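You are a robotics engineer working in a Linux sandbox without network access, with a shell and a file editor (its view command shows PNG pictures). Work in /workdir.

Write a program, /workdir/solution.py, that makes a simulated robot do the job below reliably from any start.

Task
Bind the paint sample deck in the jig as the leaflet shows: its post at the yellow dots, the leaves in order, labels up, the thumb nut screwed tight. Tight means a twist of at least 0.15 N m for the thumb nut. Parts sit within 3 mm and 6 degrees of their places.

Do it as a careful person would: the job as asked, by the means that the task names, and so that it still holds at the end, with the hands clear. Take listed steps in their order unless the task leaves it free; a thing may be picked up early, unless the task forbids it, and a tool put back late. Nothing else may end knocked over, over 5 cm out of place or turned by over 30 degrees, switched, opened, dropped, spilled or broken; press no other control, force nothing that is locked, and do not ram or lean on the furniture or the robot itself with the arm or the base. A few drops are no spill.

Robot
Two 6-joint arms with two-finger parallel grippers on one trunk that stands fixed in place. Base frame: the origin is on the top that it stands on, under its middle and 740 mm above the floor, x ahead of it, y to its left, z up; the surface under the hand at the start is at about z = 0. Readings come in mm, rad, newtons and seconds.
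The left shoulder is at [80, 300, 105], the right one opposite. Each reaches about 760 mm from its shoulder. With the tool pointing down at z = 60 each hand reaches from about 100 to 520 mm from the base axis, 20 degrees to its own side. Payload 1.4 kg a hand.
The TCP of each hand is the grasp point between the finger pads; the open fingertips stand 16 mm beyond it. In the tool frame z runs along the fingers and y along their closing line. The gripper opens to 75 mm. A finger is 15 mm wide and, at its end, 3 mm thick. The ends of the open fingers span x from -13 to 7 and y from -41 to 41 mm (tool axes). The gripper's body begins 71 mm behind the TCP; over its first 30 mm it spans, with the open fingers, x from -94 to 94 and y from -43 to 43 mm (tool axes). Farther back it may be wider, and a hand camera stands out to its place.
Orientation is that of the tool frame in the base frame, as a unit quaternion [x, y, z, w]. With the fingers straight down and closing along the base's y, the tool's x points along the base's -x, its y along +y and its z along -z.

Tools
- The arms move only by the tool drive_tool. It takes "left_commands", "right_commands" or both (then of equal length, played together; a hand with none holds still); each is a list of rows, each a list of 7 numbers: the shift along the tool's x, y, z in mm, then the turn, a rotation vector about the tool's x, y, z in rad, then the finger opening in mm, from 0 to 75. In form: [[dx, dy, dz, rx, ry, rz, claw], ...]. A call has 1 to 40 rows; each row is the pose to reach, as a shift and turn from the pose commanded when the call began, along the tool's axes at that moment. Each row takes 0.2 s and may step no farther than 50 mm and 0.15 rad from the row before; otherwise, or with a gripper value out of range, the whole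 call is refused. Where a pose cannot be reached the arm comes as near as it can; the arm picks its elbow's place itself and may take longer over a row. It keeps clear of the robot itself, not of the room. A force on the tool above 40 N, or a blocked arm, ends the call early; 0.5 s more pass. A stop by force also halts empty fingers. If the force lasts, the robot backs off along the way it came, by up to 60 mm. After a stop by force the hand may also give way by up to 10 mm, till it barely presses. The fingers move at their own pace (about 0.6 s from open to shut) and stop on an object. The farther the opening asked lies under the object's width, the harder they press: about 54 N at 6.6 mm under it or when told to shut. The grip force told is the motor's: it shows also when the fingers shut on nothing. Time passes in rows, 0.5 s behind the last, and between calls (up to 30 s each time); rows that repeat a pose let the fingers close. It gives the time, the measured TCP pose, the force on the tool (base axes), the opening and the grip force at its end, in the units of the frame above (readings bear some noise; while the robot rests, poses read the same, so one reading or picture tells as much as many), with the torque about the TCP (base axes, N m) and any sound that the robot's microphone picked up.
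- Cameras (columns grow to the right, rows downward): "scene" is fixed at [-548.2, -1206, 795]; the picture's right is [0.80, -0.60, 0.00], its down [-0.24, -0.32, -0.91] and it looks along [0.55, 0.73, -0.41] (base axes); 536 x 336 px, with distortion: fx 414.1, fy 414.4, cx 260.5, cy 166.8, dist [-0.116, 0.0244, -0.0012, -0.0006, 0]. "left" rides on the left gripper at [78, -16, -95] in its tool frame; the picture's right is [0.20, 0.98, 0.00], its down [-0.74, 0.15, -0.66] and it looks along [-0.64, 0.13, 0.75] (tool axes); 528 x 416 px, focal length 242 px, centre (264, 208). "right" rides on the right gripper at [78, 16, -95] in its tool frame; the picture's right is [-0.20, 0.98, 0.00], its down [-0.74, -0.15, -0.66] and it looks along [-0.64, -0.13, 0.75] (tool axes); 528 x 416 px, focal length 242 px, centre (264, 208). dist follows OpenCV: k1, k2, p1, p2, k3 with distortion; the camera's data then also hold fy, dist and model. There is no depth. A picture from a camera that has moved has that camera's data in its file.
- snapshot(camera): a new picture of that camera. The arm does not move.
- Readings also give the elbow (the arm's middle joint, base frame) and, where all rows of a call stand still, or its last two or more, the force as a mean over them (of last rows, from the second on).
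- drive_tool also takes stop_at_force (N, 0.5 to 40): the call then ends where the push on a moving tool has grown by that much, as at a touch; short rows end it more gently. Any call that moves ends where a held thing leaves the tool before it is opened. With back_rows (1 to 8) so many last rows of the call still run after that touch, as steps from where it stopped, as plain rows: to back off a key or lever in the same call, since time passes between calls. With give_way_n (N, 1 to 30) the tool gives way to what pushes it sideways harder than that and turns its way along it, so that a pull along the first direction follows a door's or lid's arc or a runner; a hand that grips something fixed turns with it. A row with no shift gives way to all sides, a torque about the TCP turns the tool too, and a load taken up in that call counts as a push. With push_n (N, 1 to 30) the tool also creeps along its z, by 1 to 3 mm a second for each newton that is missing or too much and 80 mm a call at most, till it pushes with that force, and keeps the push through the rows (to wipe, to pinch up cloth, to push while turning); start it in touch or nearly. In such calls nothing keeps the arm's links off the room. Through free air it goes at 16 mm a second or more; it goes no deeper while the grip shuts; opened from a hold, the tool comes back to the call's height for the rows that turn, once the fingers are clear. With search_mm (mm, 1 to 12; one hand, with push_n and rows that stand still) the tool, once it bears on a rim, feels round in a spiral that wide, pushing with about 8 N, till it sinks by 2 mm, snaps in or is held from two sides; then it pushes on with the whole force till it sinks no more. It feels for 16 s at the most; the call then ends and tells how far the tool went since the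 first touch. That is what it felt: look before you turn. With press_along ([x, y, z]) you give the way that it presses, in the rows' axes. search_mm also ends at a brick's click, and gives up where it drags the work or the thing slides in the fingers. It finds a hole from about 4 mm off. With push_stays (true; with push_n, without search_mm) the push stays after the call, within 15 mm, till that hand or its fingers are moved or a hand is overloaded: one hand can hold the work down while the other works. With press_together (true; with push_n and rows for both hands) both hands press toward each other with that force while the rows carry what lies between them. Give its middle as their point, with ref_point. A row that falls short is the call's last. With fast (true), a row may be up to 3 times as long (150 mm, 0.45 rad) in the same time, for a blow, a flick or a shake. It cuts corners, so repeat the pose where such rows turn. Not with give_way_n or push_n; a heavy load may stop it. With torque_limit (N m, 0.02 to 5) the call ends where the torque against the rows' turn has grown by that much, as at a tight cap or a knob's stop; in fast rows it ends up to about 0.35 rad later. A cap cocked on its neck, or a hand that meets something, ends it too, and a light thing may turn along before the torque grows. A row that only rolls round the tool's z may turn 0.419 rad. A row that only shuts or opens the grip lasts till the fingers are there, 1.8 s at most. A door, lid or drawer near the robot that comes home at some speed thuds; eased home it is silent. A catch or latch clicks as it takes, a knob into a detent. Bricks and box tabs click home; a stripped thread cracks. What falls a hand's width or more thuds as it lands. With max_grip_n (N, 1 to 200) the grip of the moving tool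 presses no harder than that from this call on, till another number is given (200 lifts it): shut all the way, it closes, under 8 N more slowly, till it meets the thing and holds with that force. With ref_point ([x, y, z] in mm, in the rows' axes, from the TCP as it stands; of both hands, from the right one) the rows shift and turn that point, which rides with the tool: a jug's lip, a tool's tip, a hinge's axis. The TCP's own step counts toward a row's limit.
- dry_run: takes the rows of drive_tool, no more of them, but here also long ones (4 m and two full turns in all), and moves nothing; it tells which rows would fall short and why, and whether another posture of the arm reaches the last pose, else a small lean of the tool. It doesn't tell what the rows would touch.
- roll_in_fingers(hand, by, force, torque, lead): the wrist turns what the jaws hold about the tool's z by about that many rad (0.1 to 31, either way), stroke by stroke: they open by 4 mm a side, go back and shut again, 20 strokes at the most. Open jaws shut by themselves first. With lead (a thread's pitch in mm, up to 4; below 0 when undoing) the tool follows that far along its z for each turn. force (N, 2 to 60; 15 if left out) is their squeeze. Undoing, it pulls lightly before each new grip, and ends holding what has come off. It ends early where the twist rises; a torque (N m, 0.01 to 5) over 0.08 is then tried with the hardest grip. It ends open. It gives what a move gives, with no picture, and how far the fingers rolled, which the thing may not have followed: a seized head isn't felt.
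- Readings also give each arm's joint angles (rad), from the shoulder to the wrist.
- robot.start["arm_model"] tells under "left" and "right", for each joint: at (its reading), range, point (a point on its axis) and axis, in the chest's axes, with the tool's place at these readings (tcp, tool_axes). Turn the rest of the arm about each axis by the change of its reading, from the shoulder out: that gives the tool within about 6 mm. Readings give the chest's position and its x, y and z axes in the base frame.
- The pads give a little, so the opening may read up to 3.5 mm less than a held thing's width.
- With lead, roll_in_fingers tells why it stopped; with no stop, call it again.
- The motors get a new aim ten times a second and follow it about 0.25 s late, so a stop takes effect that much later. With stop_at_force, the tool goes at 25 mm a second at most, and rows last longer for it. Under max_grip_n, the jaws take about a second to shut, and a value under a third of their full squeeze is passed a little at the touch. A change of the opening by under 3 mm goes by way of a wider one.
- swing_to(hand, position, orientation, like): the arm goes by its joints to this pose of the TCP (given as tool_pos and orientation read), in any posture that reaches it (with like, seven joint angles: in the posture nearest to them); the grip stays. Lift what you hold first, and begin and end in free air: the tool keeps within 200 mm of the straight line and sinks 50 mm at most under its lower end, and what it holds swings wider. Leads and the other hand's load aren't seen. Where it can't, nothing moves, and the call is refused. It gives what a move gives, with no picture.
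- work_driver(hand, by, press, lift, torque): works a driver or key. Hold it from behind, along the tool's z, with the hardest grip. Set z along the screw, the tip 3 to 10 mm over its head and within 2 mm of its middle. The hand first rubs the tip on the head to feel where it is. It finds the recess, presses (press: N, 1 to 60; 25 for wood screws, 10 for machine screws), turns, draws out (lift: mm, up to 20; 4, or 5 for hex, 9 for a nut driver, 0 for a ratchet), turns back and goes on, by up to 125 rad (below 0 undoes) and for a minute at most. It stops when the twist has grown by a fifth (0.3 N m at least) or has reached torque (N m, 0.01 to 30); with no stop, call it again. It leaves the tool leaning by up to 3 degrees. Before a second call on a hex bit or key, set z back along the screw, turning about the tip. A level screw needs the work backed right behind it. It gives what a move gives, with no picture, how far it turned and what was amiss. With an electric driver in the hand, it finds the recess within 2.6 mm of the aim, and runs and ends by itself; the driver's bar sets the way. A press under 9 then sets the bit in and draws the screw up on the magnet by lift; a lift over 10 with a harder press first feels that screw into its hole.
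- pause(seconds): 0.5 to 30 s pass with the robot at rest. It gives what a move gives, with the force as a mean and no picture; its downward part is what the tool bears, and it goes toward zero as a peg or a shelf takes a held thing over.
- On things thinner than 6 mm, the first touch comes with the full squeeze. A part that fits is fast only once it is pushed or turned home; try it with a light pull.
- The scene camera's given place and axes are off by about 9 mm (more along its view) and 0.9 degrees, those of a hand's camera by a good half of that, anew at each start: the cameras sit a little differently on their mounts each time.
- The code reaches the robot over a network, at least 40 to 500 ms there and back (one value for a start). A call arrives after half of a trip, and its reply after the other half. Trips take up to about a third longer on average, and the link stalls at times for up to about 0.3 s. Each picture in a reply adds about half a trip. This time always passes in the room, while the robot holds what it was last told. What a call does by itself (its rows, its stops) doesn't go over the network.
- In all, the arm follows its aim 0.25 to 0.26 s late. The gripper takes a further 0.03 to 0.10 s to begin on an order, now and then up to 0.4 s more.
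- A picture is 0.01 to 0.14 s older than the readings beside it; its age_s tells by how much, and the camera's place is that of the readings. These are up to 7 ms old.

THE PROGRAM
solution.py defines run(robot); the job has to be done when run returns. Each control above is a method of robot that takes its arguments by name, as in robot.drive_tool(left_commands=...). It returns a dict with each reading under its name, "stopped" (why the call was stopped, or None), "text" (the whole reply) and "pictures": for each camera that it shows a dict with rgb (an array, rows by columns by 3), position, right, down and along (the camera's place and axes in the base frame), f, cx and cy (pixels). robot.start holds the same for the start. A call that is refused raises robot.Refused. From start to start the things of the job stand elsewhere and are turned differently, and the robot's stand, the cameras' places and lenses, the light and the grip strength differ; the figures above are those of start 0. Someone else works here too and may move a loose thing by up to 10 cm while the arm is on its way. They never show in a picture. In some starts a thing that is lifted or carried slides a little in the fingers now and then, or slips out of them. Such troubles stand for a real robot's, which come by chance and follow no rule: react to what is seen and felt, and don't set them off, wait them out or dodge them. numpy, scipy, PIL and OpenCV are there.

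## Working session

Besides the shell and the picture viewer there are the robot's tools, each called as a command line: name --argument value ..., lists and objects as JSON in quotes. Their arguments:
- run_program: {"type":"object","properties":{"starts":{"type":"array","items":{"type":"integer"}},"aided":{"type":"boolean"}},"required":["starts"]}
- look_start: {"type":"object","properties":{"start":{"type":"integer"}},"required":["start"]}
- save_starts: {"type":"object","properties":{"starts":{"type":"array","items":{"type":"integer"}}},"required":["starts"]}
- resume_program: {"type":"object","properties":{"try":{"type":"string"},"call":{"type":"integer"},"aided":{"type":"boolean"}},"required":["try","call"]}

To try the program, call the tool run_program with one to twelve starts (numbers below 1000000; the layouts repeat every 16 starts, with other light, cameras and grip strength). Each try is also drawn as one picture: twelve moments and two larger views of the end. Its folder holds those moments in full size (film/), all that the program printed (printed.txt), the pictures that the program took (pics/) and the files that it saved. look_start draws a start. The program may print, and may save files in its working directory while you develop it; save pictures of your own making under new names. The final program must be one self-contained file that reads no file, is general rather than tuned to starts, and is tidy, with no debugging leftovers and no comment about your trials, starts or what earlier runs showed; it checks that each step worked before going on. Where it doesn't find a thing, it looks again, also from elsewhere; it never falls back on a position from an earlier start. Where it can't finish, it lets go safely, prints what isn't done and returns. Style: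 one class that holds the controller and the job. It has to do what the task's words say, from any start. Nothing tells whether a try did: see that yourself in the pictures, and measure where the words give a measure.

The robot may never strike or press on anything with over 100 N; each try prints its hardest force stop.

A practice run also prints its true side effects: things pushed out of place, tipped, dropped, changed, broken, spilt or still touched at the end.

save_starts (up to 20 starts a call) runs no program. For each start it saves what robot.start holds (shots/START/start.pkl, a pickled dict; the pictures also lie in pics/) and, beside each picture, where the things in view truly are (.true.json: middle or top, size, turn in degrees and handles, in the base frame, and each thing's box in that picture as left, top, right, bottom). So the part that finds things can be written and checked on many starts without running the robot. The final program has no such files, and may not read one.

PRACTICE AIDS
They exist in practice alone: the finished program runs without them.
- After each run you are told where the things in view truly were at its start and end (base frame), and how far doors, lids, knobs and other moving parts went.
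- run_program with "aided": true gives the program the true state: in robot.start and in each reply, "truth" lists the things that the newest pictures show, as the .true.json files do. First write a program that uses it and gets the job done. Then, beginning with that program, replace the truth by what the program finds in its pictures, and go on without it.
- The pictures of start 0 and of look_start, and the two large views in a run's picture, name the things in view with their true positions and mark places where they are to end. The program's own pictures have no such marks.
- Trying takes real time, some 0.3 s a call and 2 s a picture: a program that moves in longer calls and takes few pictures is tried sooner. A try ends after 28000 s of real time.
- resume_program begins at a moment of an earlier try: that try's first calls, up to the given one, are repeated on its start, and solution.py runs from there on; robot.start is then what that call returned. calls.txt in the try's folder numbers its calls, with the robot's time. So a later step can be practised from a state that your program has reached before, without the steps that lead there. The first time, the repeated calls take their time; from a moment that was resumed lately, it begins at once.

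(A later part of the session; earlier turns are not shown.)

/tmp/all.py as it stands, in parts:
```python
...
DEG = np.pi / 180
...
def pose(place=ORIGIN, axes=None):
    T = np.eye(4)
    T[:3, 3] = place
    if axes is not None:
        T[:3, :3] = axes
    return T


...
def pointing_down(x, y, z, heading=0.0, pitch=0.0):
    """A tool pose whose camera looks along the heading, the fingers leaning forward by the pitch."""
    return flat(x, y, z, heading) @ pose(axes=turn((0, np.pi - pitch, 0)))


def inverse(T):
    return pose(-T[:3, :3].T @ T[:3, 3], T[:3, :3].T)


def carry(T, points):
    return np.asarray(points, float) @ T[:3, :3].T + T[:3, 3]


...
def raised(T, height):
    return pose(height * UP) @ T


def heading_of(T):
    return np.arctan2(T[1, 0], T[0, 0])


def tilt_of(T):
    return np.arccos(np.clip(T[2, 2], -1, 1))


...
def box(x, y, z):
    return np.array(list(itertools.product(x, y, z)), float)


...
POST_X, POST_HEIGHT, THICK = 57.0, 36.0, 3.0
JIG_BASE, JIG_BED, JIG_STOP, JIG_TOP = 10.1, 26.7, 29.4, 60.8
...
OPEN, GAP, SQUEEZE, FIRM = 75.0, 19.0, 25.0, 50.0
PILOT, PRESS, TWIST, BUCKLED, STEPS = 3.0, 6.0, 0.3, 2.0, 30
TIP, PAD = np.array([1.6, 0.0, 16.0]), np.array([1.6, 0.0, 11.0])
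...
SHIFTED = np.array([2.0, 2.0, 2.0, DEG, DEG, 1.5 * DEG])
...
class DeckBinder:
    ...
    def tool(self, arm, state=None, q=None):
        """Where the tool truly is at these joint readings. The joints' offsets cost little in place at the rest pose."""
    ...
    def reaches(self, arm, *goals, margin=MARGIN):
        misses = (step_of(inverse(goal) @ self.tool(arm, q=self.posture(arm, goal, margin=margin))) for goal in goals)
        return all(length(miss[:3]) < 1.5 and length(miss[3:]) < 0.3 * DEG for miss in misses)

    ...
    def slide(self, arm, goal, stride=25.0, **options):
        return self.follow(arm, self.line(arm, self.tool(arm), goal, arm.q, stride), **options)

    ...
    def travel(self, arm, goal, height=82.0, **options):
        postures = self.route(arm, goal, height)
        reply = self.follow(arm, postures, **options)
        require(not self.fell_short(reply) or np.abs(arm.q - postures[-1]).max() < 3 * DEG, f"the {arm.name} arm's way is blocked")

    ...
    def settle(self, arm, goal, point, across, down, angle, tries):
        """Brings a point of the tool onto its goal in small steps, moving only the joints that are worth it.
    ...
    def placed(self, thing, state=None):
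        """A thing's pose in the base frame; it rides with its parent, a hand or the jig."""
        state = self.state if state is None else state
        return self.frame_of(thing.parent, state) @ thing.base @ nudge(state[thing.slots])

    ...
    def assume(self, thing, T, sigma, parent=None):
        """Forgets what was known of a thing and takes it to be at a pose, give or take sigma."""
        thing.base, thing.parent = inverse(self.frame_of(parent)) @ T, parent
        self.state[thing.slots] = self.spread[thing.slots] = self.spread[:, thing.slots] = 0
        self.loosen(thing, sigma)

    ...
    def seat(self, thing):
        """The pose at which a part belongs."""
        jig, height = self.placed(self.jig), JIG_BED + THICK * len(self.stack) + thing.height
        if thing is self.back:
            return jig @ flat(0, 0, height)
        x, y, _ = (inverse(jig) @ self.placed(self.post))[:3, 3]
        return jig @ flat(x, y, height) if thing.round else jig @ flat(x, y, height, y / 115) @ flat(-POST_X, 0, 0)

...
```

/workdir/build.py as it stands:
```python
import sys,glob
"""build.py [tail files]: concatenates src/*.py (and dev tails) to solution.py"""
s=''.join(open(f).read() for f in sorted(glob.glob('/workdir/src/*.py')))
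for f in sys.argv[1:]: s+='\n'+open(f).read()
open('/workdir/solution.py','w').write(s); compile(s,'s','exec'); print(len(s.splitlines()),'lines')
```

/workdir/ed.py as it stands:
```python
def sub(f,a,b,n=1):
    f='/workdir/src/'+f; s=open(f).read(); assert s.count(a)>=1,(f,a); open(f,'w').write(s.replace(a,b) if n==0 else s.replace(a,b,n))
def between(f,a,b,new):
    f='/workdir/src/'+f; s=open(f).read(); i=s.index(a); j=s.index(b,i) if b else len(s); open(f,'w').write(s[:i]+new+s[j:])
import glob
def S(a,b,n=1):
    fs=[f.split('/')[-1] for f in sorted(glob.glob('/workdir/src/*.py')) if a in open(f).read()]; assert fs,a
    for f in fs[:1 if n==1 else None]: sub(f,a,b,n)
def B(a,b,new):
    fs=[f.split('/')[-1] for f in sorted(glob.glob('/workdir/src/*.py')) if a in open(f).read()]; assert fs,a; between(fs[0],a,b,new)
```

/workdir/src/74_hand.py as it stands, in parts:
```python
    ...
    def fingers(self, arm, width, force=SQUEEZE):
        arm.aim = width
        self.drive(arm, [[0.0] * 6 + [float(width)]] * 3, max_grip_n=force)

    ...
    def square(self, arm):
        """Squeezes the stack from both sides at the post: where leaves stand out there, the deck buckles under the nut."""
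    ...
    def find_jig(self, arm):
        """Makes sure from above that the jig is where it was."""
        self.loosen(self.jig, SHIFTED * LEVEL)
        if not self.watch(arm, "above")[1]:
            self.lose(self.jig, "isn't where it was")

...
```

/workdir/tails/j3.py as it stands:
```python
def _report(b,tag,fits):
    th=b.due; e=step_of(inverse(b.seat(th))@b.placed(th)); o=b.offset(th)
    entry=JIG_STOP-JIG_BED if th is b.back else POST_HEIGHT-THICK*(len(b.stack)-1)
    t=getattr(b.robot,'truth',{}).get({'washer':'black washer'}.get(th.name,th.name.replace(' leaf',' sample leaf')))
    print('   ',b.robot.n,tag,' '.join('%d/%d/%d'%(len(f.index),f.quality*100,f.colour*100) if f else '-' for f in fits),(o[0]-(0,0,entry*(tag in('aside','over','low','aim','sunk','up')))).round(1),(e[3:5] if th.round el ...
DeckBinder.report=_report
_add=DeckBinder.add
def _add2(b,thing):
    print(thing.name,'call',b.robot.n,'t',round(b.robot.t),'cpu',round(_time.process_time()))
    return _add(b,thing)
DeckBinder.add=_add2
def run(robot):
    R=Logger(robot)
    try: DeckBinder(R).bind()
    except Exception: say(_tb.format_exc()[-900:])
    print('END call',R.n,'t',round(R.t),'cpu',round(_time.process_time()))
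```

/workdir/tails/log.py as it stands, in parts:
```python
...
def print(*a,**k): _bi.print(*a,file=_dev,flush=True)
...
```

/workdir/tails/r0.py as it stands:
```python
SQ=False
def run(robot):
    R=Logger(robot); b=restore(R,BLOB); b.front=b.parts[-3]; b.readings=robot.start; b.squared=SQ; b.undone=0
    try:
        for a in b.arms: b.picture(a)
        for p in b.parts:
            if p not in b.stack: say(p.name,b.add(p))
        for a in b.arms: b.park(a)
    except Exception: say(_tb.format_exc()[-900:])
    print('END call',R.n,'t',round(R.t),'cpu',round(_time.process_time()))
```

resume_program --try "032_start378" --call 420 --aided true

```text
start 378: the program ran to its end; ended at 654 s after 35 calls; force stops 0; side effects: none; picture: runs/044_start378/film.png
truly, at the start (base frame, mm): binding jig middle [330.0, 50.0, 31.0], turned -90.0 degrees; back cover middle [453.0, -213.0, 38.0], turned 180.0 degrees; purple sample leaf middle [339.0, 311.0, 20.0], turned -96.0 degrees; blue sample leaf middle [385.0, -213.0, 20.0], turned 180.0 degrees; teal sample leaf middle [353.0, 446.0, 20.0], turned -96.0 degrees; green sample leaf middle [325.0, 175.0, 20.0], turned -96.0 degrees; yellow sample leaf middle [521.0, -213.0, 20.0], turned 180.0 degrees; orange sample leaf middle [346.0, 378.0, 20.0], turned -96.0 degrees; red sample leaf middle [332.0, 243.0, 20.0], turned -96.0 degrees; front cover middle [317.0, -213.0, 20.0], turned 180.0 degrees; thumb nut middle [220.0, -308.0, 8.0], turned -68.0 degrees; leaf board middle [339.0, 311.0, 9.0], turned -96.0 degrees; cover board middle [385.0, -213.0, 12.0], turned 180.0 degrees; blue printed t-shirt middle [415.0, -437.0, 37.0], its own corners (two of the hem, then the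 upper outer ends) [[335.0, -445.0, 6.0], [408.0, -429.0, 5.0], [461.0, -537.0, 5.0], [359.0, -367.0, 5.0]], the middle of its top edge [507.0, -461.0, 6.0], 20% lying open; shirt tub middle [420.0, -450.0, 45.0], turned -90.0 degrees; sample deck leaflet middle [570.0, 129.0, 133.0], turned -94.0 degrees
truly, at the end (base frame, mm): binding jig middle [330.0, 50.0, 31.0], turned -90.0 degrees; back cover middle [330.0, 50.0, 45.0], turned -91.0 degrees; purple sample leaf middle [329.0, 50.0, 31.0], turned -91.0 degrees; blue sample leaf middle [329.0, 50.0, 34.0], turned -91.0 degrees; teal sample leaf middle [329.0, 50.0, 37.0], turned -90.0 degrees; green sample leaf middle [329.0, 50.0, 40.0], turned -90.0 degrees; yellow sample leaf middle [329.0, 50.0, 43.0], turned -90.0 degrees; orange sample leaf middle [329.0, 50.0, 46.0], turned -90.0 degrees; red sample leaf middle [329.0, 50.0, 49.0], turned -90.0 degrees; front cover middle [329.0, 50.0, 52.0], turned -90.0 degrees; black washer middle [386.0, 50.0, 55.0], turned 154.0 degrees; thumb nut middle [387.0, 49.0, 63.0], turned -119.0 degrees; leaf board middle [339.0, 311.0, 9.0], turned -96.0 degrees; cover board middle [384.0, -213.0, 12.0], turned 180.0 degrees; blue printed t-shirt middle [415.0, -437.0, 37.0], its own corners (two of the hem, then the upper outer ends) [[335.0, -445.0, 6.0], [408.0, -429.0, 5.0], [461.0, -537.0, 5.0], [359.0, -367.0, 5.0]], the middle of its top edge [507.0, -461.0, 6.0], 20% lying open; shirt tub middle [420.0, -450.0, 45.0], turned -90.0 degrees
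thumb nut True
```

```bash
cd /workdir && cut -c1-150 runs/044_start378/dev.txt
```

```text
thumb nut call 2 t 600 cpu 0
  tighten left 110.0 -110.0 0
    4 above 68/92/98 282/79/94 - [ 1.2 -0.9  0.9] [-0.6 -0.1] [388.0, 49.0, 63.0] -1.0
    6 stroke 68/94/99 268/82/92 - [ 1.2 -0.9  0.9] [-0.6 -0.2] [388.0, 49.0, 63.0] -1.0
      gap 0.9 lift 0.8
  SQUARE (180, 0)
    8 above 68/94/98 131/96/63 - [ 1.3 -0.3  0.4] [-0.5  0. ] [388.0, 49.0, 63.0] -1.0
      width 45.8 along -0.1
  tighten left 110.0 -110.0 0
    15 above 68/94/97 281/78/94 - [1.3 0.1 0.6] [-0.5  0. ] [387.0, 51.0, 63.0] 0.0
    17 stroke 68/91/97 268/80/92 - [1.2 0.2 0.7] [-0.6  0. ] [387.0, 51.0, 63.0] 0.0
      gap -0.6 lift 1.5
      width 23.4 twist -0.02 idle []
  #20 STOP drive_tool stopped in row 15 (left hand): the torque grew by the amount asked; the commanded pose is now the measured one
    25 stroke 68/97/93 261/83/92 - [0.2 0.1 0.8] [-0.7 -0.1] [387.0, 50.0, 63.0] -112.0
      gap 0.4 lift 0.5
      width 24.7 twist 0.44 idle [0.05]
    33 stroke 68/86/96 267/84/92 - [ 0.2 -0.8  0.6] [-0.7 -0.1] [387.0, 49.0, 63.0] -119.0
      gap -0.0 lift 1.3
thumb nut True
END call 35 t 654 cpu 5
```

```bash
cd /workdir && tail -n +438 runs/042_start378/calls.txt | head -12 | cut -c1-120; sed -i 's/^SQ=False/SQ=True/; s/^        for a in b.arms: b.picture(a)/        b.take_readings(robot.start); [b.resume(a) for a in b.arms]; [b.picture(a) for a in b.arms]/' tails/r0.py; python3 build.py tails/log.py tails/j3.py tails/blob.py tails/r0.py
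```

```text
438 628.4 s drive_tool
439 629.4 s drive_tool
440 630.8 s drive_tool
441 631.7 s drive_tool
442 633.1 s drive_tool
443 636.6 s pause
444 636.7 s snapshot
445 641.1 s drive_tool
446 643.7 s drive_tool
447 643.8 s snapshot
448 645.1 s drive_tool
449 646.2 s drive_tool
1611 lines
```

resume_program --try "042_start378" --call 443 --aided true

```text
start 378: the program ran to its end; ended at 724 s after 53 calls; force stops 0; side effects: none; picture: runs/045_start378/film.png
truly, at the start (base frame, mm): binding jig middle [330.0, 50.0, 31.0], turned -90.0 degrees; back cover middle [453.0, -213.0, 38.0], turned 180.0 degrees; purple sample leaf middle [339.0, 311.0, 20.0], turned -96.0 degrees; blue sample leaf middle [385.0, -213.0, 20.0], turned 180.0 degrees; teal sample leaf middle [353.0, 446.0, 20.0], turned -96.0 degrees; green sample leaf middle [325.0, 175.0, 20.0], turned -96.0 degrees; yellow sample leaf middle [521.0, -213.0, 20.0], turned 180.0 degrees; orange sample leaf middle [346.0, 378.0, 20.0], turned -96.0 degrees; red sample leaf middle [332.0, 243.0, 20.0], turned -96.0 degrees; front cover middle [317.0, -213.0, 20.0], turned 180.0 degrees; thumb nut middle [220.0, -308.0, 8.0], turned -68.0 degrees; leaf board middle [339.0, 311.0, 9.0], turned -96.0 degrees; cover board middle [385.0, -213.0, 12.0], turned 180.0 degrees; blue printed t-shirt middle [415.0, -437.0, 37.0], its own corners (two of the hem, then the upper outer ends) [[335.0, -445.0, 6.0], [408.0, -429.0, 5.0], [461.0, -537.0, 5.0], [359.0, -367.0, 5.0]], the middle of its top edge [507.0, -461.0, 6.0], 20% lying open; shirt tub middle [420.0, -450.0, 45.0], turned -90.0 degrees; sample deck leaflet middle [570.0, 129.0, 133.0], turned -94.0 degrees
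truly, at the end (base frame, mm): binding jig middle [330.0, 50.0, 31.0], turned -90.0 degrees; back cover middle [330.0, 50.0, 45.0], turned -91.0 degrees; purple sample leaf middle [330.0, 50.0, 31.0], turned -90.0 degrees; blue sample leaf middle [329.0, 50.0, 34.0], turned -91.0 degrees; teal sample leaf middle [330.0, 50.0, 37.0], turned -91.0 degrees; green sample leaf middle [329.0, 50.0, 40.0], turned -91.0 degrees; yellow sample leaf middle [329.0, 50.0, 43.0], turned -91.0 degrees; orange sample leaf middle [329.0, 50.0, 46.0], turned -91.0 degrees; red sample leaf middle [329.0, 49.0, 49.0], turned -90.0 degrees; front cover middle [329.0, 49.0, 52.0], turned -90.0 degrees; black washer middle [387.0, 49.0, 55.0], turned 155.0 degrees; thumb nut middle [387.0, 49.0, 63.0], turned -139.0 degrees; leaf board middle [339.0, 311.0, 9.0], turned -96.0 degrees; cover board middle [384.0, -213.0, 12.0], turned 180.0 degrees; blue printed t-shirt middle [415.0, -437.0, 37.0], its own corners (two of the hem, then the upper outer ends) [[335.0, -445.0, 6.0], [408.0, -429.0, 5.0], [461.0, -537.0, 5.0], [359.0, -367.0, 5.0]], the middle of its top edge [507.0, -461.0, 6.0], 20% lying open; shirt tub middle [420.0, -450.0, 45.0], turned -90.0 degrees
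thumb nut True
```

```bash
cd /workdir && cut -c1-150 runs/045_start378/dev.txt
```

```text
thumb nut call 4 t 638 cpu 1
  tighten left 110.0 -110.0 0
    6 above 68/88/94 282/77/77 - [1.3 2.7 1.9] [-1.1 -0.2] [387.0, 53.0, 65.0] 180.0
    8 stroke 68/77/92 268/82/70 - [1.2 3.1 1.9] [-1.5 -0.3] [387.0, 53.0, 65.0] 180.0
      gap -0.6 lift 5.7
    11 stroke 68/77/80 309/80/82 - [1.2 4.2 2.1] [-2.1 -0.4] [387.0, 54.0, 65.0] 180.0
  UNDONE 0.08516033880107628
Trouble: the deck has buckled under the nut.
   at 17
  tighten left 110.0 -110.0 0
    19 above 68/88/92 276/80/94 - [0.8 3.9 1.5] [-2.  -0.1] [386.0, 50.0, 63.0] 42.0
    21 stroke 69/92/98 266/82/91 - [0.2 0.6 0.4] [-1.4  0.1] [386.0, 50.0, 63.0] 42.0
      gap -0.2 lift 1.0
  SQUARE (180, 0)
    23 above 69/91/99 135/93/75 - [0.3 0.6 0.3] [-1.2  0.1] [386.0, 50.0, 63.0] 42.0
      width 45.8 along -1.4
  tighten left 110.0 -110.0 0
    30 above 68/91/94 283/82/94 - [0.2 0.3 0.2] [-1.   0.1] [386.0, 50.0, 63.0] 42.0
    32 stroke 68/95/93 260/83/92 - [-0.1 -0.2  0.5] [-0.9  0. ] [386.0, 50.0, 63.0] 42.0
      gap 0.1 lift 0.6
      width 23.9 twist -0.09 idle []
  #39 STOP drive_tool stopped in row 8 (left hand): the torque grew by the amount asked; the commanded pose is now the measured one
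    45 stroke 68/94/95 259/83/91 - [ 0.4 -0.3  0.8] [-1.  -0.2] [387.0, 50.0, 63.0] -138.0
      gap 0.6 lift 0.4
      width 23.2 twist 0.3 idle [0.04]
    51 stroke 68/98/95 260/85/93 - [ 0.4 -0.8  0.7] [-0.9 -0.2] [387.0, 49.0, 63.0] -139.0
      gap 0.5 lift 0.4
thumb nut True
END call 53 t 724 cpu 7
```

```bash
cd /workdir && sed -i 's/^SQ=True/SQ=False/' tails/r0.py; python3 build.py tails/log.py tails/j3.py tails/blob.py tails/r0.py
```

```text
1611 lines
```

resume_program --try "042_start378" --call 453 --aided true

```text
start 378: the program ran to its end; ended at 948 s after 176 calls; force stops 0; side effects: none; picture: runs/046_start378/film.png
truly, at the start (base frame, mm): binding jig middle [330.0, 50.0, 31.0], turned -90.0 degrees; back cover middle [453.0, -213.0, 38.0], turned 180.0 degrees; purple sample leaf middle [339.0, 311.0, 20.0], turned -96.0 degrees; blue sample leaf middle [385.0, -213.0, 20.0], turned 180.0 degrees; teal sample leaf middle [353.0, 446.0, 20.0], turned -96.0 degrees; green sample leaf middle [325.0, 175.0, 20.0], turned -96.0 degrees; yellow sample leaf middle [521.0, -213.0, 20.0], turned 180.0 degrees; orange sample leaf middle [346.0, 378.0, 20.0], turned -96.0 degrees; red sample leaf middle [332.0, 243.0, 20.0], turned -96.0 degrees; front cover middle [317.0, -213.0, 20.0], turned 180.0 degrees; thumb nut middle [220.0, -308.0, 8.0], turned -68.0 degrees; leaf board middle [339.0, 311.0, 9.0], turned -96.0 degrees; cover board middle [385.0, -213.0, 12.0], turned 180.0 degrees; blue printed t-shirt middle [415.0, -437.0, 37.0], its own corners (two of the hem, then the upper outer ends) [[335.0, -445.0, 6.0], [408.0, -429.0, 5.0], [461.0, -537.0, 5.0], [359.0, -367.0, 5.0]], the middle of its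 top edge [507.0, -461.0, 6.0], 20% lying open; shirt tub middle [420.0, -450.0, 45.0], turned -90.0 degrees; sample deck leaflet middle [570.0, 129.0, 133.0], turned -94.0 degrees
truly, at the end (base frame, mm): binding jig middle [330.0, 50.0, 31.0], turned -90.0 degrees; back cover middle [328.0, 51.0, 49.0], turned -90.0 degrees; purple sample leaf middle [328.0, 50.0, 35.0], turned -90.0 degrees; blue sample leaf middle [328.0, 50.0, 38.0], turned -91.0 degrees; teal sample leaf middle [328.0, 50.0, 41.0], turned -91.0 degrees; green sample leaf middle [329.0, 50.0, 44.0], turned -91.0 degrees; yellow sample leaf middle [329.0, 50.0, 47.0], turned -91.0 degrees; orange sample leaf middle [330.0, 50.0, 50.0], turned -88.0 degrees; red sample leaf middle [329.0, 51.0, 53.0], turned -88.0 degrees; front cover middle [329.0, 51.0, 56.0], turned -89.0 degrees; black washer middle [386.0, 49.0, 57.0], turned 153.0 degrees; thumb nut middle [386.0, 51.0, 65.0], turned -159.0 degrees; leaf board middle [339.0, 311.0, 9.0], turned -96.0 degrees; cover board middle [384.0, -213.0, 12.0], turned 180.0 degrees; blue printed t-shirt middle [415.0, -437.0, 37.0], its own corners (two of the hem, then the upper outer ends) [[335.0, -445.0, 6.0], [408.0, -429.0, 5.0], [461.0, -537.0, 5.0], [359.0, -367.0, 5.0]], the middle of its top edge [507.0, -461.0, 6.0], 20% lying open; shirt tub middle [420.0, -450.0, 45.0], turned -90.0 degrees
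thumb nut True
```

```bash
cd /workdir && cut -c1-150 runs/046_start378/dev.txt; grep -n "thumb nut call" -A75 runs/032_start383/dev.txt | cut -c1-170
```

```text
thumb nut call 4 t 659 cpu 1
  tighten left 110.0 -110.0 0
    6 above 68/94/91 284/80/51 - [-0.7 -0.8  1.3] [-0.9  0. ] [380.0, 50.0, 64.0] 44.0
    8 stroke 62/91/93 267/82/53 - [-5.5 -0.6  1.8] [-1.1  0.2] [380.0, 50.0, 64.0] 44.0
      gap -0.2 lift 4.5
  SQUARE (180, 0)
    10 above 69/92/98 134/94/30 - [-5.6  0.3  0.8] [-1.   0.7] [380.0, 50.0, 64.0] 44.0
      width 45.8 along -7.4
  tighten left 110.0 -110.0 0
    19 above 68/92/87 279/82/81 - [-2.3  0.1  1. ] [-0.2  0.4] [384.0, 50.0, 64.0] 44.0
    21 stroke 68/97/92 268/82/74 - [-2.8 -0.1  1.2] [-0.3  0.8] [384.0, 50.0, 64.0] 44.0
      gap -0.5 lift 4.2
    24 stroke 68/85/97 309/83/78 - [-2.3  0.5  1.4] [0.  0.9] [384.0, 50.0, 64.0] 44.0
  UNDONE 0.14873286447034828
Trouble: the deck has buckled under the nut.
   at 30
  tighten left 110.0 -110.0 0
    32 above 69/95/90 283/80/79 - [-2.5  0.8  1.5] [-0.1  1. ] [384.0, 50.0, 65.0] -95.0
    34 stroke 68/94/86 267/82/74 - [-2.7  0.9  1.6] [-0.2  1.2] [384.0, 50.0, 65.0] -95.0
      gap -0.0 lift 4.3
  SQUARE (180, 0)
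    36 above 68/86/99 132/97/70 - [-2.6  1.1  1.3] [-0.1  1.3] [384.0, 50.0, 65.0] -95.0
      width 45.8 along -2.8
  tighten left 110.0 -110.0 0
    45 above 68/97/93 281/81/79 - [-2.4  1.   1.5] [-0.1  0.3] [384.0, 50.0, 65.0] -95.0
    47 stroke 68/94/85 268/79/76 - [-2.7  1.   1.4] [-0.3  0.9] [384.0, 50.0, 65.0] -95.0
      gap 0.4 lift 4.0
    50 stroke 68/88/98 309/82/78 - [-2.6  1.3  1.8] [-0.1  1. ] [384.0, 50.0, 65.0] -95.0
  UNDONE 0.0766933614270431
Trouble: the deck has buckled under the nut.
   at 55
  tighten left 110.0 -110.0 0
    57 above 68/89/88 282/83/71 - [-2.9  1.   1.5] [-0.1  1.2] [383.0, 50.0, 65.0] 124.0
    59 stroke 64/96/88 269/80/67 - [-3.2  0.9  2. ] [-0.1  1.3] [383.0, 50.0, 65.0] 124.0
      gap 0.3 lift 4.3
  SQUARE (180, 0)
    61 above 68/86/99 136/96/79 - [-3.1  0.9  2. ] [-0.1  1.5] [383.0, 50.0, 65.0] 124.0
      width 45.8 along -3.1
  tighten left 110.0 -110.0 0
    69 above 68/94/93 282/81/82 - [-2.3  0.6  2. ] [-0.1  0.3] [384.0, 50.0, 65.0] 124.0
    71 stroke 69/94/84 268/79/75 - [-2.8  0.4  2.1] [-0.4  0.8] [384.0, 50.0, 65.0] 124.0
      gap 0.3 lift 4.3
    74 stroke 68/97/98 309/79/77 - [-2.7  0.7  2.4] [-0.2  1. ] [384.0, 50.0, 65.0] 124.0
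  UNDONE 0.1363404554593404
Trouble: the deck has buckled under the nut.
   at 81
  tighten left 110.0 -110.0 0
    83 above 68/91/90 283/83/81 - [-2.5  0.9  2.5] [-0.1  1. ] [384.0, 50.0, 66.0] -16.0
    85 stroke 68/97/89 269/79/79 - [-2.5  0.8  2.7] [-0.2  1.1] [384.0, 50.0, 66.0] -16.0
      gap 0.8 lift 4.3
  SQUARE (180, 0)
    87 above 68/97/98 131/95/78 - [-2.4  1.1  2.6] [-0.1  1.3] [384.0, 50.0, 66.0] -16.0
      width 45.8 along -2.5
  tighten left 110.0 -110.0 0
    94 above 68/97/92 278/82/90 - [-1.1  0.4  2.4] [0.  0.4] [385.0, 50.0, 66.0] -16.0
    96 stroke 68/97/92 267/82/88 - [-1.4  0.3  2.6] [-0.1  0.8] [385.0, 50.0, 66.0] -16.0
      gap 1.0 lift 4.1
      width 24.9 twist -0.05 idle []
    106 stroke 68/97/83 260/80/86 - [-1.3  0.7  2.4] [-0.2  1.2] [385.0, 50.0, 65.0] 124.0
      gap 0.9 lift 4.4
      width 24.5 twist 0.03 idle [0.06]
    115 stroke 68/94/93 262/80/87 - [-1.1  0.   1.7] [-0.3  1.4] [385.0, 50.0, 65.0] -95.0
      gap 0.1 lift 4.2
      width 24.1 twist 0.01 idle [0.06]
    125 stroke 68/100/93 263/78/87 - [-0.4 -0.3  1.7] [-0.5  1.5] [386.0, 50.0, 64.0] 50.0
      gap 0.6 lift 4.1
      width 23.2 twist 0.05 idle [0.06]
    134 stroke 68/94/88 262/81/91 - [0.2 0.9 1.6] [-0.9  1.4] [387.0, 51.0, 64.0] -139.0
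      gap -0.1 lift 2.0
      width 23.2 twist 0.04 idle [0.09]
  #139 STOP drive_tool stopped in row 3 (left hand): the torque grew by the amount asked; the commanded pose is now the measured one
    144 stroke 68/95/91 268/80/74 - [1.1 2.2 1.8] [-1.4  1.4] [388.0, 52.0, 64.0] -144.0
      gap -0.2 lift 5.5
      width 23.4 twist -0.01 idle [0.08]
  #147 STOP drive_tool stopped in row 3 (left hand): the torque grew by the amount asked; the commanded pose is now the measured one
    152 stroke 68/94/93 270/80/75 - [0.9 1.9 1.5] [-2.1  1.5] [387.0, 52.0, 64.0] -146.0
      gap -1.2 lift 6.2
      width 24.1 twist 0.07 idle [0.05]
  #155 STOP drive_tool stopped in row 4 (left hand): the torque grew by the amount asked; the commanded pose is now the measured one
    160 stroke 68/94/89 269/79/75 - [0.4 2.  1.4] [-2.8  1.6] [387.0, 51.0, 65.0] -150.0
      gap -1.4 lift 6.4
      width 24.5 twist 0.05 idle [0.06]
  #163 STOP drive_tool stopped in row 4 (left hand): the torque grew by the amount asked; the commanded pose is now the measured one
    168 stroke 68/91/77 269/82/71 - [-0.1  1.8  1.8] [-3.1  1.6] [386.0, 51.0, 65.0] -155.0
      gap -0.6 lift 6.6
      width 24.9 twist 0.27 idle [0.05]
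    174 stroke 69/95/92 269/82/74 - [-0.6  1.7  1.6] [-3.2  1.8] [386.0, 51.0, 65.0] -159.0
      gap -0.6 lift 6.5
thumb nut True
END call 176 t 948 cpu 21
169:thumb nut call 419 t 629 cpu 64
170-  dry (row 7: the arm would meet the robot's body; short by 9.0 mm and 0.122 rad; no clear postu
171-  dry (row 5: the arm would meet the robot's body; short by 29.0 mm and 0.122 rad; no clear post
172-  plan right 16 70 [ 151.38 -284.66   15.81] 38 [-4.  3. -8.] 19.0
173-    432 lifted 45/77/98 - - [-130.9 -353.2  -23.9] [-15.4 -34. ] [156.0, -284.0, 36.0] -147.0
174-  grip [ 3.4 -0.4 -3.7 -0.2  0.2 -0.2] 25.0 in hand [ 3.4 -0.1 -3.5 -0.7 -1.1 -0.9] 0.78
175-  stage [267.84 -44.35  19.95] 152.39625326927853
176-  #433 STOP drive_tool stopped in row 16 (right hand): the held thing left the tool; the commanded pose is now the measured one
177-Trouble: the thumb nut slipped out of the fingers.
178-   at 435
179-  plan right 133 10 [309.85 -62.54   7.16] 3 [ -1.  -0. -11.] 19.0
180-  plan right 135 10 [308.2  -62.55   9.98] 1 [ -0.   1. -11.] 19.0
181-    453 lifted 47/65/99 78/92/92 - [  24.2 -132.3  -32.6] [-0.7  0.8] [311.0, -61.0, 34.0] -52.0
182-  grip [-0.2 -1.4 -3.3 -0.3 -0.  -0. ] 25.0 in hand [-0.6  0.3 -3.1  0.6 -0.7 -0.1] 0.66
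183-    455 aside 47/61/89 332/83/97 30/76/100 [-0.9  0.4 15.8] [-0.6  0.9] [285.0, 70.0, 91.0] -56.0
184-    457 over 47/57/82 326/80/99 - [0.2 1.3 1.8] [-0.7  0.2] [286.0, 71.0, 77.0] -56.0
185-    466 aim 47/59/85 324/83/98 - [-1.5 -2.2 -0.1] [-0.7  0. ] [284.0, 68.0, 75.0] -56.0
186-        miss [0.4 0.8]
187-    475 aim 47/57/81 324/82/98 - [-1.2 -1.5  1.9] [-0.2 -0.5] [284.0, 69.0, 77.0] -56.0
188-        miss [0.5 1.3]
189-    484 aim 47/57/84 322/83/98 - [-2.6 -3.6  0.7] [ 0.2 -0.9] [283.0, 66.0, 76.0] -56.0
190-        miss [-0.9 -0.7]
191-    486 sunk 47/61/87 322/84/98 - [-2.4 -3.7 -3.8] [-0.5 -0.7] [283.0, 67.0, 71.0] -56.0
192-  FELT [ 1.15 -2.24  2.5 ]
193-    488 up 46/58/92 323/82/98 - [-1.  -1.1  2.7] [ 0.7 -1.3] [285.0, 69.0, 77.0] -56.0
194-    497 aim 47/57/82 326/81/98 - [-0.9  2.6  3.1] [ 0.2 -0.3] [285.0, 73.0, 78.0] -56.0
195-        miss [-0.2 -0.4]
196-    499 sunk 47/61/79 325/80/98 - [-0.2  3.8 -3.7] [-0.5  0. ] [285.0, 74.0, 72.0] -56.0
197-  MISS [ 1.34 -2.62  2.92]
198-    501 up 47/57/89 326/79/99 - [0.5 4.9 1.6] [ 0.1 -0.6] [286.0, 75.0, 76.0] -56.0
199-    510 aim 47/59/81 324/84/99 - [ 0.1  3.9 -2.6] [-0.1 -0.6] [286.0, 74.0, 72.0] -56.0
200-        miss [0.8 0.3]
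201-    519 aim 47/55/91 324/79/98 - [ 0.2  4.7 -1.8] [ 1.  -1.5] [286.0, 75.0, 73.0] -56.0
202-        miss [0.8 1. ]
203-    525 aim 47/57/82 324/80/99 10/80/100 [-0.4  3.8  0.1] [ 0.4 -1.1] [285.0, 74.0, 75.0] -56.0
204-        miss [ 0.2 -0.1]
205-    527 sunk 48/58/95 324/79/98 - [ 0.4  5.1 -3.5] [ 0.4 -1.1] [286.0, 75.0, 72.0] -56.0
206-  MISS [ 1.36 -2.66  2.96]
207-    529 up 47/59/89 325/80/99 14/71/100 [1.1 5.8 0.8] [ 0.9 -1.5] [287.0, 76.0, 76.0] -56.0
208-    538 aim 46/56/90 323/80/98 - [-1.6  3.2  0.6] [ 1.5 -1.1] [284.0, 73.0, 75.0] -56.0
209-        miss [0.7 0.2]
210-    540 sunk 47/55/83 324/83/98 - [-1.2  3.9 -3.4] [ 1. -1.] [284.0, 74.0, 72.0] -57.0
211-  MISS [ 1.37 -2.67  2.97]
212-    542 up 48/58/90 323/80/98 17/88/100 [-0.7  5.1  3.3] [ 2.  -1.5] [285.0, 75.0, 78.0] -56.0
213-    548 aim 47/53/81 324/80/98 - [-0.5  2.3 -0.6] [ 0.4 -1. ] [285.0, 72.0, 74.0] -56.0
214-        miss [0.2 0.3]
215-    550 sunk 47/59/83 324/83/98 - [-0.3  2.5 -3.5] [ 0.2 -1. ] [285.0, 73.0, 72.0] -56.0
216-  MISS [ 1.38 -2.7   3.  ]
217-    552 up 48/60/90 324/79/98 - [0.5 3.9 1.5] [ 0.9 -1.5] [286.0, 74.0, 76.0] -56.0
218-Trouble: the thumb nut won't go over the post.
219-   at 552
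220-    554 aside 47/61/92 332/81/97 30/80/100 [-1.7  1.8 23.1] [ 0.4 -0.7] [284.0, 72.0, 98.0] -56.0
221-    556 over 47/59/96 332/81/97 - [ 0.7  2.8 12.1] [ 0.7 -0.6] [286.0, 73.0, 87.0] -56.0
222-    565 aim 47/55/82 324/81/98 - [-1.  -0.9  2.7] [ 0.4 -0.6] [285.0, 69.0, 78.0] -57.0
223-        miss [0.7 2. ]
224-    574 aim 47/59/92 323/82/98 - [-1.4 -1.9  3.1] [ 0.5 -0.6] [284.0, 68.0, 78.0] -57.0
225-        miss [0.3 0.8]
226-    583 aim 47/55/88 322/79/97 - [-1.6 -2.6  1.1] [ 0.7 -0.7] [284.0, 67.0, 76.0] -57.0
227-        miss [0.1 0.2]
228-    585 sunk 47/57/84 324/81/97 - [-1.1 -1.9 -4. ] [ 0.2 -0.6] [285.0, 68.0, 71.0] -57.0
229-  FELT [ 1.16 -2.33  2.5 ]
230-    587 up 47/59/82 323/83/98 - [-0.4 -0.7  2.4] [ 1.  -1.2] [285.0, 69.0, 77.0] -57.0
231-    596 aim 45/60/99 324/82/98 - [-0.7  2.7  2.8] [ 1.2 -0.4] [285.0, 73.0, 78.0] -56.0
232-        miss [ 0.1 -0.3]
233-    598 sunk 47/57/82 324/80/99 - [ 0.1  3.9 -3.2] [ 0.6 -0.1] [286.0, 74.0, 72.0] -56.0
234-  MISS [ 1.24 -2.49  2.67]
235-    600 up 47/55/90 324/80/98 - [0.6 5.1 2.2] [ 1.4 -0.6] [286.0, 75.0, 77.0] -56.0
236-    603 aim 47/53/82 324/83/98 - [-0.4  3.4  0.3] [ 1.2 -0.4] [285.0, 74.0, 75.0] -57.0
237-        miss [ 0.1 -0.3]
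238-    605 sunk 47/57/80 324/80/99 - [ 0.1  4.2 -3.2] [ 0.8 -0.3] [286.0, 74.0, 72.0] -57.0
239-  MISS [ 1.25 -2.52  2.7 ]
240-    607 up 47/59/94 324/79/98 15/80/100 [0.8 5.4 1.8] [ 1.8 -0.7] [286.0, 75.0, 77.0] -57.0
241-    616 aim 47/57/83 324/81/98 - [-1.1  2.9 -0.3] [ 1.  -0.6] [285.0, 73.0, 74.0] -57.0
242-        miss [1.1 0.1]
243-    624 aim 47/57/82 321/82/97 - [-2.5  3.4 -0.1] [ 1.1 -0.6] [283.0, 73.0, 75.0] -57.0
244-        miss [-0.3  0.6]
```

```bash
cd /workdir && python3 - <<'EOF'
from ed import *
S("pointing_down(0, 0, -9, heading, pitch * DEG)","pointing_down(0, 0, -14, heading, pitch * DEG)")
S("(-along - 1.5 * np.sign(along), 0, -2)","(-along - 3 * np.sign(along), 0, 1)")
S('''            self.assume(self.nut, raised(self.seat(self.nut), 1), SHIFTED, self.jig)
        self.fingers(arm, opening)
        self.slide(arm, raised(self.tool(arm), 35), 8)
''','''            self.assume(self.nut, raised(self.seat(self.nut), 1), SHIFTED, self.jig)
        self.fingers(arm, opening)
        self.slide(arm, raised(self.tool(arm), 40), 8)
        self.squared = abs(along) <= 2
''')
S('''        self.squared = True
        top =''','''        top =''')
S('''        if goal is None:
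            return
        grip, opening =''','''        self.squared = goal is None
        if goal is None:
            return
        grip, opening =''')
EOF
python3 build.py tails/log.py tails/j3.py tails/blob.py tails/r0.py
```

```text
1612 lines
```

resume_program --try "042_start378" --call 453 --aided true

```text
start 378: the program ran to its end; ended at 986 s after 188 calls; force stops 0; side effects: none; picture: runs/047_start378/film.png
truly, at the start (base frame, mm): binding jig middle [330.0, 50.0, 31.0], turned -90.0 degrees; back cover middle [453.0, -213.0, 38.0], turned 180.0 degrees; purple sample leaf middle [339.0, 311.0, 20.0], turned -96.0 degrees; blue sample leaf middle [385.0, -213.0, 20.0], turned 180.0 degrees; teal sample leaf middle [353.0, 446.0, 20.0], turned -96.0 degrees; green sample leaf middle [325.0, 175.0, 20.0], turned -96.0 degrees; yellow sample leaf middle [521.0, -213.0, 20.0], turned 180.0 degrees; orange sample leaf middle [346.0, 378.0, 20.0], turned -96.0 degrees; red sample leaf middle [332.0, 243.0, 20.0], turned -96.0 degrees; front cover middle [317.0, -213.0, 20.0], turned 180.0 degrees; thumb nut middle [220.0, -308.0, 8.0], turned -68.0 degrees; leaf board middle [339.0, 311.0, 9.0], turned -96.0 degrees; cover board middle [385.0, -213.0, 12.0], turned 180.0 degrees; blue printed t-shirt middle [415.0, -437.0, 37.0], its own corners (two of the hem, then the upper outer ends) [[335.0, -445.0, 6.0], [408.0, -429.0, 5.0], [461.0, -537.0, 5.0], [359.0, -367.0, 5.0]], the middle of its top edge [507.0, -461.0, 6.0], 20% lying open; shirt tub middle [420.0, -450.0, 45.0], turned -90.0 degrees; sample deck leaflet middle [570.0, 129.0, 133.0], turned -94.0 degrees
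truly, at the end (base frame, mm): binding jig middle [330.0, 50.0, 31.0], turned -90.0 degrees; back cover middle [329.0, 50.0, 47.0], turned -91.0 degrees; purple sample leaf middle [328.0, 50.0, 33.0], turned -91.0 degrees; blue sample leaf middle [328.0, 50.0, 36.0], turned -91.0 degrees; teal sample leaf middle [328.0, 50.0, 39.0], turned -91.0 degrees; green sample leaf middle [329.0, 50.0, 42.0], turned -91.0 degrees; yellow sample leaf middle [329.0, 50.0, 45.0], turned -91.0 degrees; orange sample leaf middle [329.0, 49.0, 48.0], turned -91.0 degrees; red sample leaf middle [329.0, 50.0, 51.0], turned -91.0 degrees; front cover middle [329.0, 50.0, 54.0], turned -91.0 degrees; black washer middle [386.0, 49.0, 55.0], turned 157.0 degrees; thumb nut middle [386.0, 49.0, 63.0], turned -134.0 degrees; leaf board middle [339.0, 311.0, 9.0], turned -96.0 degrees; cover board middle [384.0, -213.0, 12.0], turned 180.0 degrees; blue printed t-shirt middle [415.0, -437.0, 37.0], its own corners (two of the hem, then the upper outer ends) [[335.0, -445.0, 6.0], [408.0, -429.0, 5.0], [461.0, -537.0, 5.0], [359.0, -367.0, 5.0]], the middle of its top edge [507.0, -461.0, 6.0], 20% lying open; shirt tub middle [420.0, -450.0, 45.0], turned -90.0 degrees
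thumb nut True
```

```bash
cd /workdir && cut -c1-150 runs/047_start378/dev.txt
```

```text
thumb nut call 4 t 659 cpu 1
  tighten left 110.0 -110.0 0
    6 above 68/91/91 279/82/51 - [-0.7 -0.7  1.1] [-0.8  0.1] [380.0, 50.0, 64.0] 44.0
    8 stroke 62/87/92 268/84/50 - [-5.6 -0.   1.2] [-1.1  0.3] [380.0, 50.0, 64.0] 44.0
      gap -0.9 lift 4.4
  SQUARE (180, 0)
    10 above 69/92/98 131/93/26 - [-5.5  0.3  0.8] [-1.2  0.6] [380.0, 50.0, 64.0] 44.0
      width 45.8 along -7.3
  tighten left 110.0 -110.0 0
    20 above 68/94/93 280/81/91 - [ 0.4 -0.2  0.8] [-0.1  0.4] [386.0, 49.0, 64.0] 44.0
    22 stroke 68/97/96 268/80/88 - [ 0.1 -0.6  1. ] [-0.4  0.8] [386.0, 49.0, 64.0] 44.0
      gap 0.1 lift 3.9
  SQUARE (180, 0)
    24 above 68/89/99 129/93/62 - [ 0.2 -0.1  0.7] [-0.2  1.2] [386.0, 49.0, 64.0] 44.0
      width 45.8 along -0.5
  tighten left 110.0 -110.0 0
    33 above 68/92/96 278/79/90 - [ 0.2 -0.1  0.7] [-0.2  1.2] [386.0, 49.0, 64.0] 44.0
    35 stroke 68/91/96 267/84/88 - [ 0.1 -0.4  1.1] [-0.3  1.4] [386.0, 49.0, 64.0] 44.0
      gap 0.0 lift 4.1
    38 stroke 68/83/96 309/82/85 - [0.3 0.  1.1] [0.  1.3] [386.0, 49.0, 64.0] 44.0
  UNDONE 0.09093148559976003
Trouble: the deck has buckled under the nut.
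   at 43
  tighten left 110.0 -110.0 0
    45 above 68/83/91 285/84/86 - [-0.6  0.3  1.4] [-0.2  1.2] [385.0, 50.0, 65.0] -95.0
    47 stroke 68/95/94 267/81/82 - [-1.3  0.6  1.5] [-0.3  1.5] [385.0, 50.0, 65.0] -95.0
      gap 0.1 lift 5.2
  SQUARE (180, 0)
    49 above 68/88/99 132/91/75 - [-1.3  1.   1.2] [-0.2  1.6] [385.0, 50.0, 65.0] -95.0
      width 45.8 along -2.1
  tighten left 110.0 -110.0 0
    56 above 68/88/92 280/82/89 - [ 0. -0.  1.] [-0.2  0.3] [386.0, 49.0, 65.0] -95.0
    58 stroke 68/92/93 262/83/88 - [-0.2 -0.3  1.4] [-0.4  0.7] [386.0, 49.0, 65.0] -95.0
      gap 0.5 lift 4.1
  SQUARE (180, 0)
    60 above 68/95/99 127/91/60 - [-0.1 -0.2  1.3] [-0.3  1.1] [386.0, 49.0, 65.0] -95.0
      width 46.0 along -1.1
  tighten left 110.0 -110.0 0
    66 above 68/97/93 278/82/90 - [-0.2  0.2  1.5] [-0.4  1.2] [386.0, 50.0, 65.0] -95.0
    68 stroke 68/97/96 268/85/88 - [-0.4  0.6  1.7] [-0.4  1.4] [386.0, 50.0, 65.0] -95.0
      gap -0.0 lift 4.0
    71 stroke 68/91/95 309/83/83 - [-0.1  1.2  2. ] [-0.1  1.3] [386.0, 50.0, 65.0] -95.0
  UNDONE 0.1324893599980631
Trouble: the deck has buckled under the nut.
   at 76
  tighten left 110.0 -110.0 0
    78 above 68/95/91 280/84/57 - [-0.3  1.1  1.8] [-0.2  1.4] [383.0, 50.0, 65.0] 125.0
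    80 stroke 69/94/92 271/81/55 - [-3.   0.9  2.1] [-0.3  1.6] [383.0, 50.0, 65.0] 125.0
      gap 0.3 lift 4.3
  SQUARE (180, 0)
    82 above 68/91/98 127/96/68 - [-2.9  1.   2. ] [-0.2  1.6] [383.0, 50.0, 65.0] 125.0
      width 45.8 along -3.8
  tighten left 110.0 -110.0 0
    90 above 68/95/92 283/83/89 - [-1.  -0.1  1.9] [-0.2  0.4] [385.0, 49.0, 65.0] 124.0
    92 stroke 69/91/91 271/83/89 - [-1.1 -0.3  1.9] [-0.2  0.8] [385.0, 49.0, 65.0] 124.0
      gap 0.2 lift 4.2
  SQUARE (180, 0)
    94 above 68/94/95 132/93/62 - [-1.  -0.1  1.9] [-0.1  1.2] [385.0, 49.0, 65.0] 124.0
      width 45.8 along -1.6
  tighten left 110.0 -110.0 0
    102 above 68/94/92 279/86/89 - [-1.1 -0.   2. ] [-0.2  1.2] [385.0, 50.0, 65.0] 124.0
    104 stroke 68/88/89 262/82/83 - [-1.4 -0.   2.4] [-0.3  1.4] [385.0, 50.0, 65.0] 124.0
      gap 0.6 lift 4.2
    107 stroke 68/92/98 309/81/80 - [-1.1  0.4  2.7] [0.  1.2] [385.0, 50.0, 65.0] 124.0
  UNDONE 0.05834269449810367
Trouble: the deck has buckled under the nut.
   at 112
  tighten left 110.0 -110.0 0
    114 above 68/97/94 282/84/77 - [-1.8  0.5  2.5] [-0.1  1.3] [384.0, 50.0, 66.0] -16.0
    116 stroke 68/95/90 268/83/73 - [-2.2  0.6  2.6] [-0.2  1.4] [384.0, 50.0, 66.0] -16.0
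      gap 1.0 lift 4.3
  SQUARE (180, 0)
    118 above 68/97/99 130/94/76 - [-2.1  0.7  2.5] [-0.2  1.5] [384.0, 50.0, 66.0] -16.0
      width 45.8 along -2.8
  tighten left 110.0 -110.0 0
    125 above 68/97/92 282/81/89 - [-0.1 -0.1  2.2] [-0.1  0.4] [386.0, 49.0, 66.0] -17.0
    127 stroke 68/91/93 268/80/88 - [-0.3 -0.3  2.6] [-0.3  0.7] [386.0, 49.0, 66.0] -17.0
      gap 1.4 lift 4.3
  SQUARE (180, 0)
    129 above 68/86/96 134/93/63 - [-0.2 -0.2  2.5] [-0.3  1.1] [386.0, 49.0, 66.0] -17.0
      width 45.8 along -0.8
  tighten left 110.0 -110.0 0
    135 above 68/95/93 277/81/90 - [-0.3 -0.2  2.5] [-0.2  1.2] [386.0, 49.0, 66.0] -17.0
    137 stroke 68/95/94 268/77/88 - [-0.4 -0.3  2.5] [-0.2  1.4] [386.0, 49.0, 66.0] -17.0
      gap 1.2 lift 4.3
      width 24.9 twist -0.1 idle []
    146 stroke 68/97/94 267/82/88 - [-0.3  0.1  2.4] [-0.4  1.5] [386.0, 50.0, 65.0] 123.0
      gap 0.7 lift 4.2
      width 24.9 twist -0.02 idle [0.11]
    155 stroke 68/92/90 262/83/89 - [-0.8 -0.3  1.8] [-0.4  1.6] [386.0, 49.0, 65.0] -95.0
      gap 0.1 lift 4.1
      width 24.3 twist -0.04 idle [0.04]
    165 stroke 68/97/94 260/83/88 - [-1.2 -0.6  1.5] [-0.6  1.7] [385.0, 49.0, 64.0] 47.0
      gap -0.4 lift 4.2
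      width 23.4 twist 0.01 idle [0.01]
  #172 STOP drive_tool stopped in row 7 (left hand): the torque grew by the amount asked; the commanded pose is now the measured one
    178 stroke 68/95/91 261/84/88 - [-1.   0.1  1.3] [-0.7  1.7] [386.0, 50.0, 63.0] -130.0
      gap -0.4 lift 4.1
      width 23.4 twist 0.5 idle [0.08]
    186 stroke 68/94/97 268/81/87 - [-0.7 -0.7  1. ] [-0.7  1.7] [386.0, 49.0, 63.0] -134.0
      gap 0.4 lift 3.6
thumb nut True
END call 188 t 986 cpu 24
```

```bash
cd /workdir && python3 - <<'EOF'
from ed import *
B("    def square(self, arm):","    def find_jig(",'''    def square(self, arm):
        """Squeezes the stack from both sides at the post: where leaves stand out there, the deck buckles under the nut.

        A deck that has ridden up on one of the stops is drawn off that.
        """
        self.squared, jig, opening = True, self.placed(self.jig), self.front.width + GAP
        label_end, post_end = carry(inverse(jig) @ self.placed(self.front), box((-75, 75), (0,), (0,)))
        grips = (pointing_down(POST_X, 0, JIG_BED + THICK * (len(self.stack) - 1) - 14, heading, pitch * DEG) @ pose(-TIP)
                 for pitch in sorted(range(-25, 26, 5), key=abs) for heading in (0, np.pi))
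        grip = next((grip for grip in grips if self.reaches(arm, jig @ grip, raised(jig @ grip, 35))), None)
        print("  SQUARE", grip is not None and (round(heading_of(grip) / DEG), round(180 - tilt_of(grip) / DEG)), label_end, post_end)  # DEV
        if grip is None:
            return
        self.travel(arm, raised(jig @ grip, 30), width=opening)
        self.find_jig(arm)
        self.slide(arm, self.placed(self.jig) @ grip, 4, touching=True)
        self.settle(arm, self.placed(self.jig) @ grip, TIP, 1.0, 1.5, 1.5 * DEG, 3)
        self.fingers(arm, 0)
        print("      width", arm.width)  # DEV
        if abs(label_end[2] - post_end[2]) > BUCKLED:
            along = 6 * np.sign(label_end[2] - post_end[2]) - (label_end[0] + post_end[0]) / 2
            self.slide(arm, pose(along * jig[:3, 0]) @ self.tool(arm), 1, touching=True)
            self.assume(self.nut, raised(self.seat(self.nut), 1), SHIFTED, self.jig)
        self.fingers(arm, opening)
        self.slide(arm, raised(self.tool(arm), 40), 8)

''')
S("if gap < 1.8 and lift > BUCKLED + 0.3 * self.undone and self.undone < 3:","if gap < 1.8 and lift > BUCKLED + 0.3 * self.undone and self.undone < 2:")
EOF
grep -n "def box" -A4 src/*.py; python3 build.py tails/log.py tails/j3.py tails/blob.py tails/r0.py
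```

```text
src/20_shapes.py:4:def box(x, y, z):
src/20_shapes.py-5-    return np.array(list(itertools.product(x, y, z)), float)
src/20_shapes.py-6-
src/20_shapes.py-7-
src/20_shapes.py-8-def rounded_box(x, y, bottom, top, cut):
1613 lines
```

resume_program --try "042_start378" --call 453 --aided true

```text
start 378: the program ran to its end; ended at 719 s after 38 calls; force stops 0; side effects: none; picture: runs/048_start378/film.png
truly, at the start (base frame, mm): binding jig middle [330.0, 50.0, 31.0], turned -90.0 degrees; back cover middle [453.0, -213.0, 38.0], turned 180.0 degrees; purple sample leaf middle [339.0, 311.0, 20.0], turned -96.0 degrees; blue sample leaf middle [385.0, -213.0, 20.0], turned 180.0 degrees; teal sample leaf middle [353.0, 446.0, 20.0], turned -96.0 degrees; green sample leaf middle [325.0, 175.0, 20.0], turned -96.0 degrees; yellow sample leaf middle [521.0, -213.0, 20.0], turned 180.0 degrees; orange sample leaf middle [346.0, 378.0, 20.0], turned -96.0 degrees; red sample leaf middle [332.0, 243.0, 20.0], turned -96.0 degrees; front cover middle [317.0, -213.0, 20.0], turned 180.0 degrees; thumb nut middle [220.0, -308.0, 8.0], turned -68.0 degrees; leaf board middle [339.0, 311.0, 9.0], turned -96.0 degrees; cover board middle [385.0, -213.0, 12.0], turned 180.0 degrees; blue printed t-shirt middle [415.0, -437.0, 37.0], its own corners (two of the hem, then the upper outer ends) [[335.0, -445.0, 6.0], [408.0, -429.0, 5.0], [461.0, -537.0, 5.0], [359.0, -367.0, 5.0]], the middle of its top edge [507.0, -461.0, 6.0], 20% lying open; shirt tub middle [420.0, -450.0, 45.0], turned -90.0 degrees; sample deck leaflet middle [570.0, 129.0, 133.0], turned -94.0 degrees
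truly, at the end (base frame, mm): binding jig middle [330.0, 50.0, 31.0], turned -90.0 degrees; back cover middle [330.0, 50.0, 45.0], turned -91.0 degrees; purple sample leaf middle [330.0, 50.0, 31.0], turned -90.0 degrees; blue sample leaf middle [329.0, 50.0, 34.0], turned -90.0 degrees; teal sample leaf middle [329.0, 49.0, 37.0], turned -91.0 degrees; green sample leaf middle [329.0, 49.0, 40.0], turned -91.0 degrees; yellow sample leaf middle [329.0, 49.0, 43.0], turned -91.0 degrees; orange sample leaf middle [329.0, 49.0, 46.0], turned -91.0 degrees; red sample leaf middle [329.0, 49.0, 49.0], turned -91.0 degrees; front cover middle [329.0, 49.0, 52.0], turned -91.0 degrees; black washer middle [386.0, 49.0, 55.0], turned 156.0 degrees; thumb nut middle [387.0, 49.0, 63.0], turned -138.0 degrees; leaf board middle [339.0, 311.0, 9.0], turned -96.0 degrees; cover board middle [384.0, -213.0, 12.0], turned 180.0 degrees; blue printed t-shirt middle [415.0, -437.0, 37.0], its own corners (two of the hem, then the upper outer ends) [[335.0, -445.0, 6.0], [408.0, -429.0, 5.0], [461.0, -537.0, 5.0], [359.0, -367.0, 5.0]], the middle of its top edge [507.0, -461.0, 6.0], 20% lying open; shirt tub middle [420.0, -450.0, 45.0], turned -90.0 degrees
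thumb nut True
```

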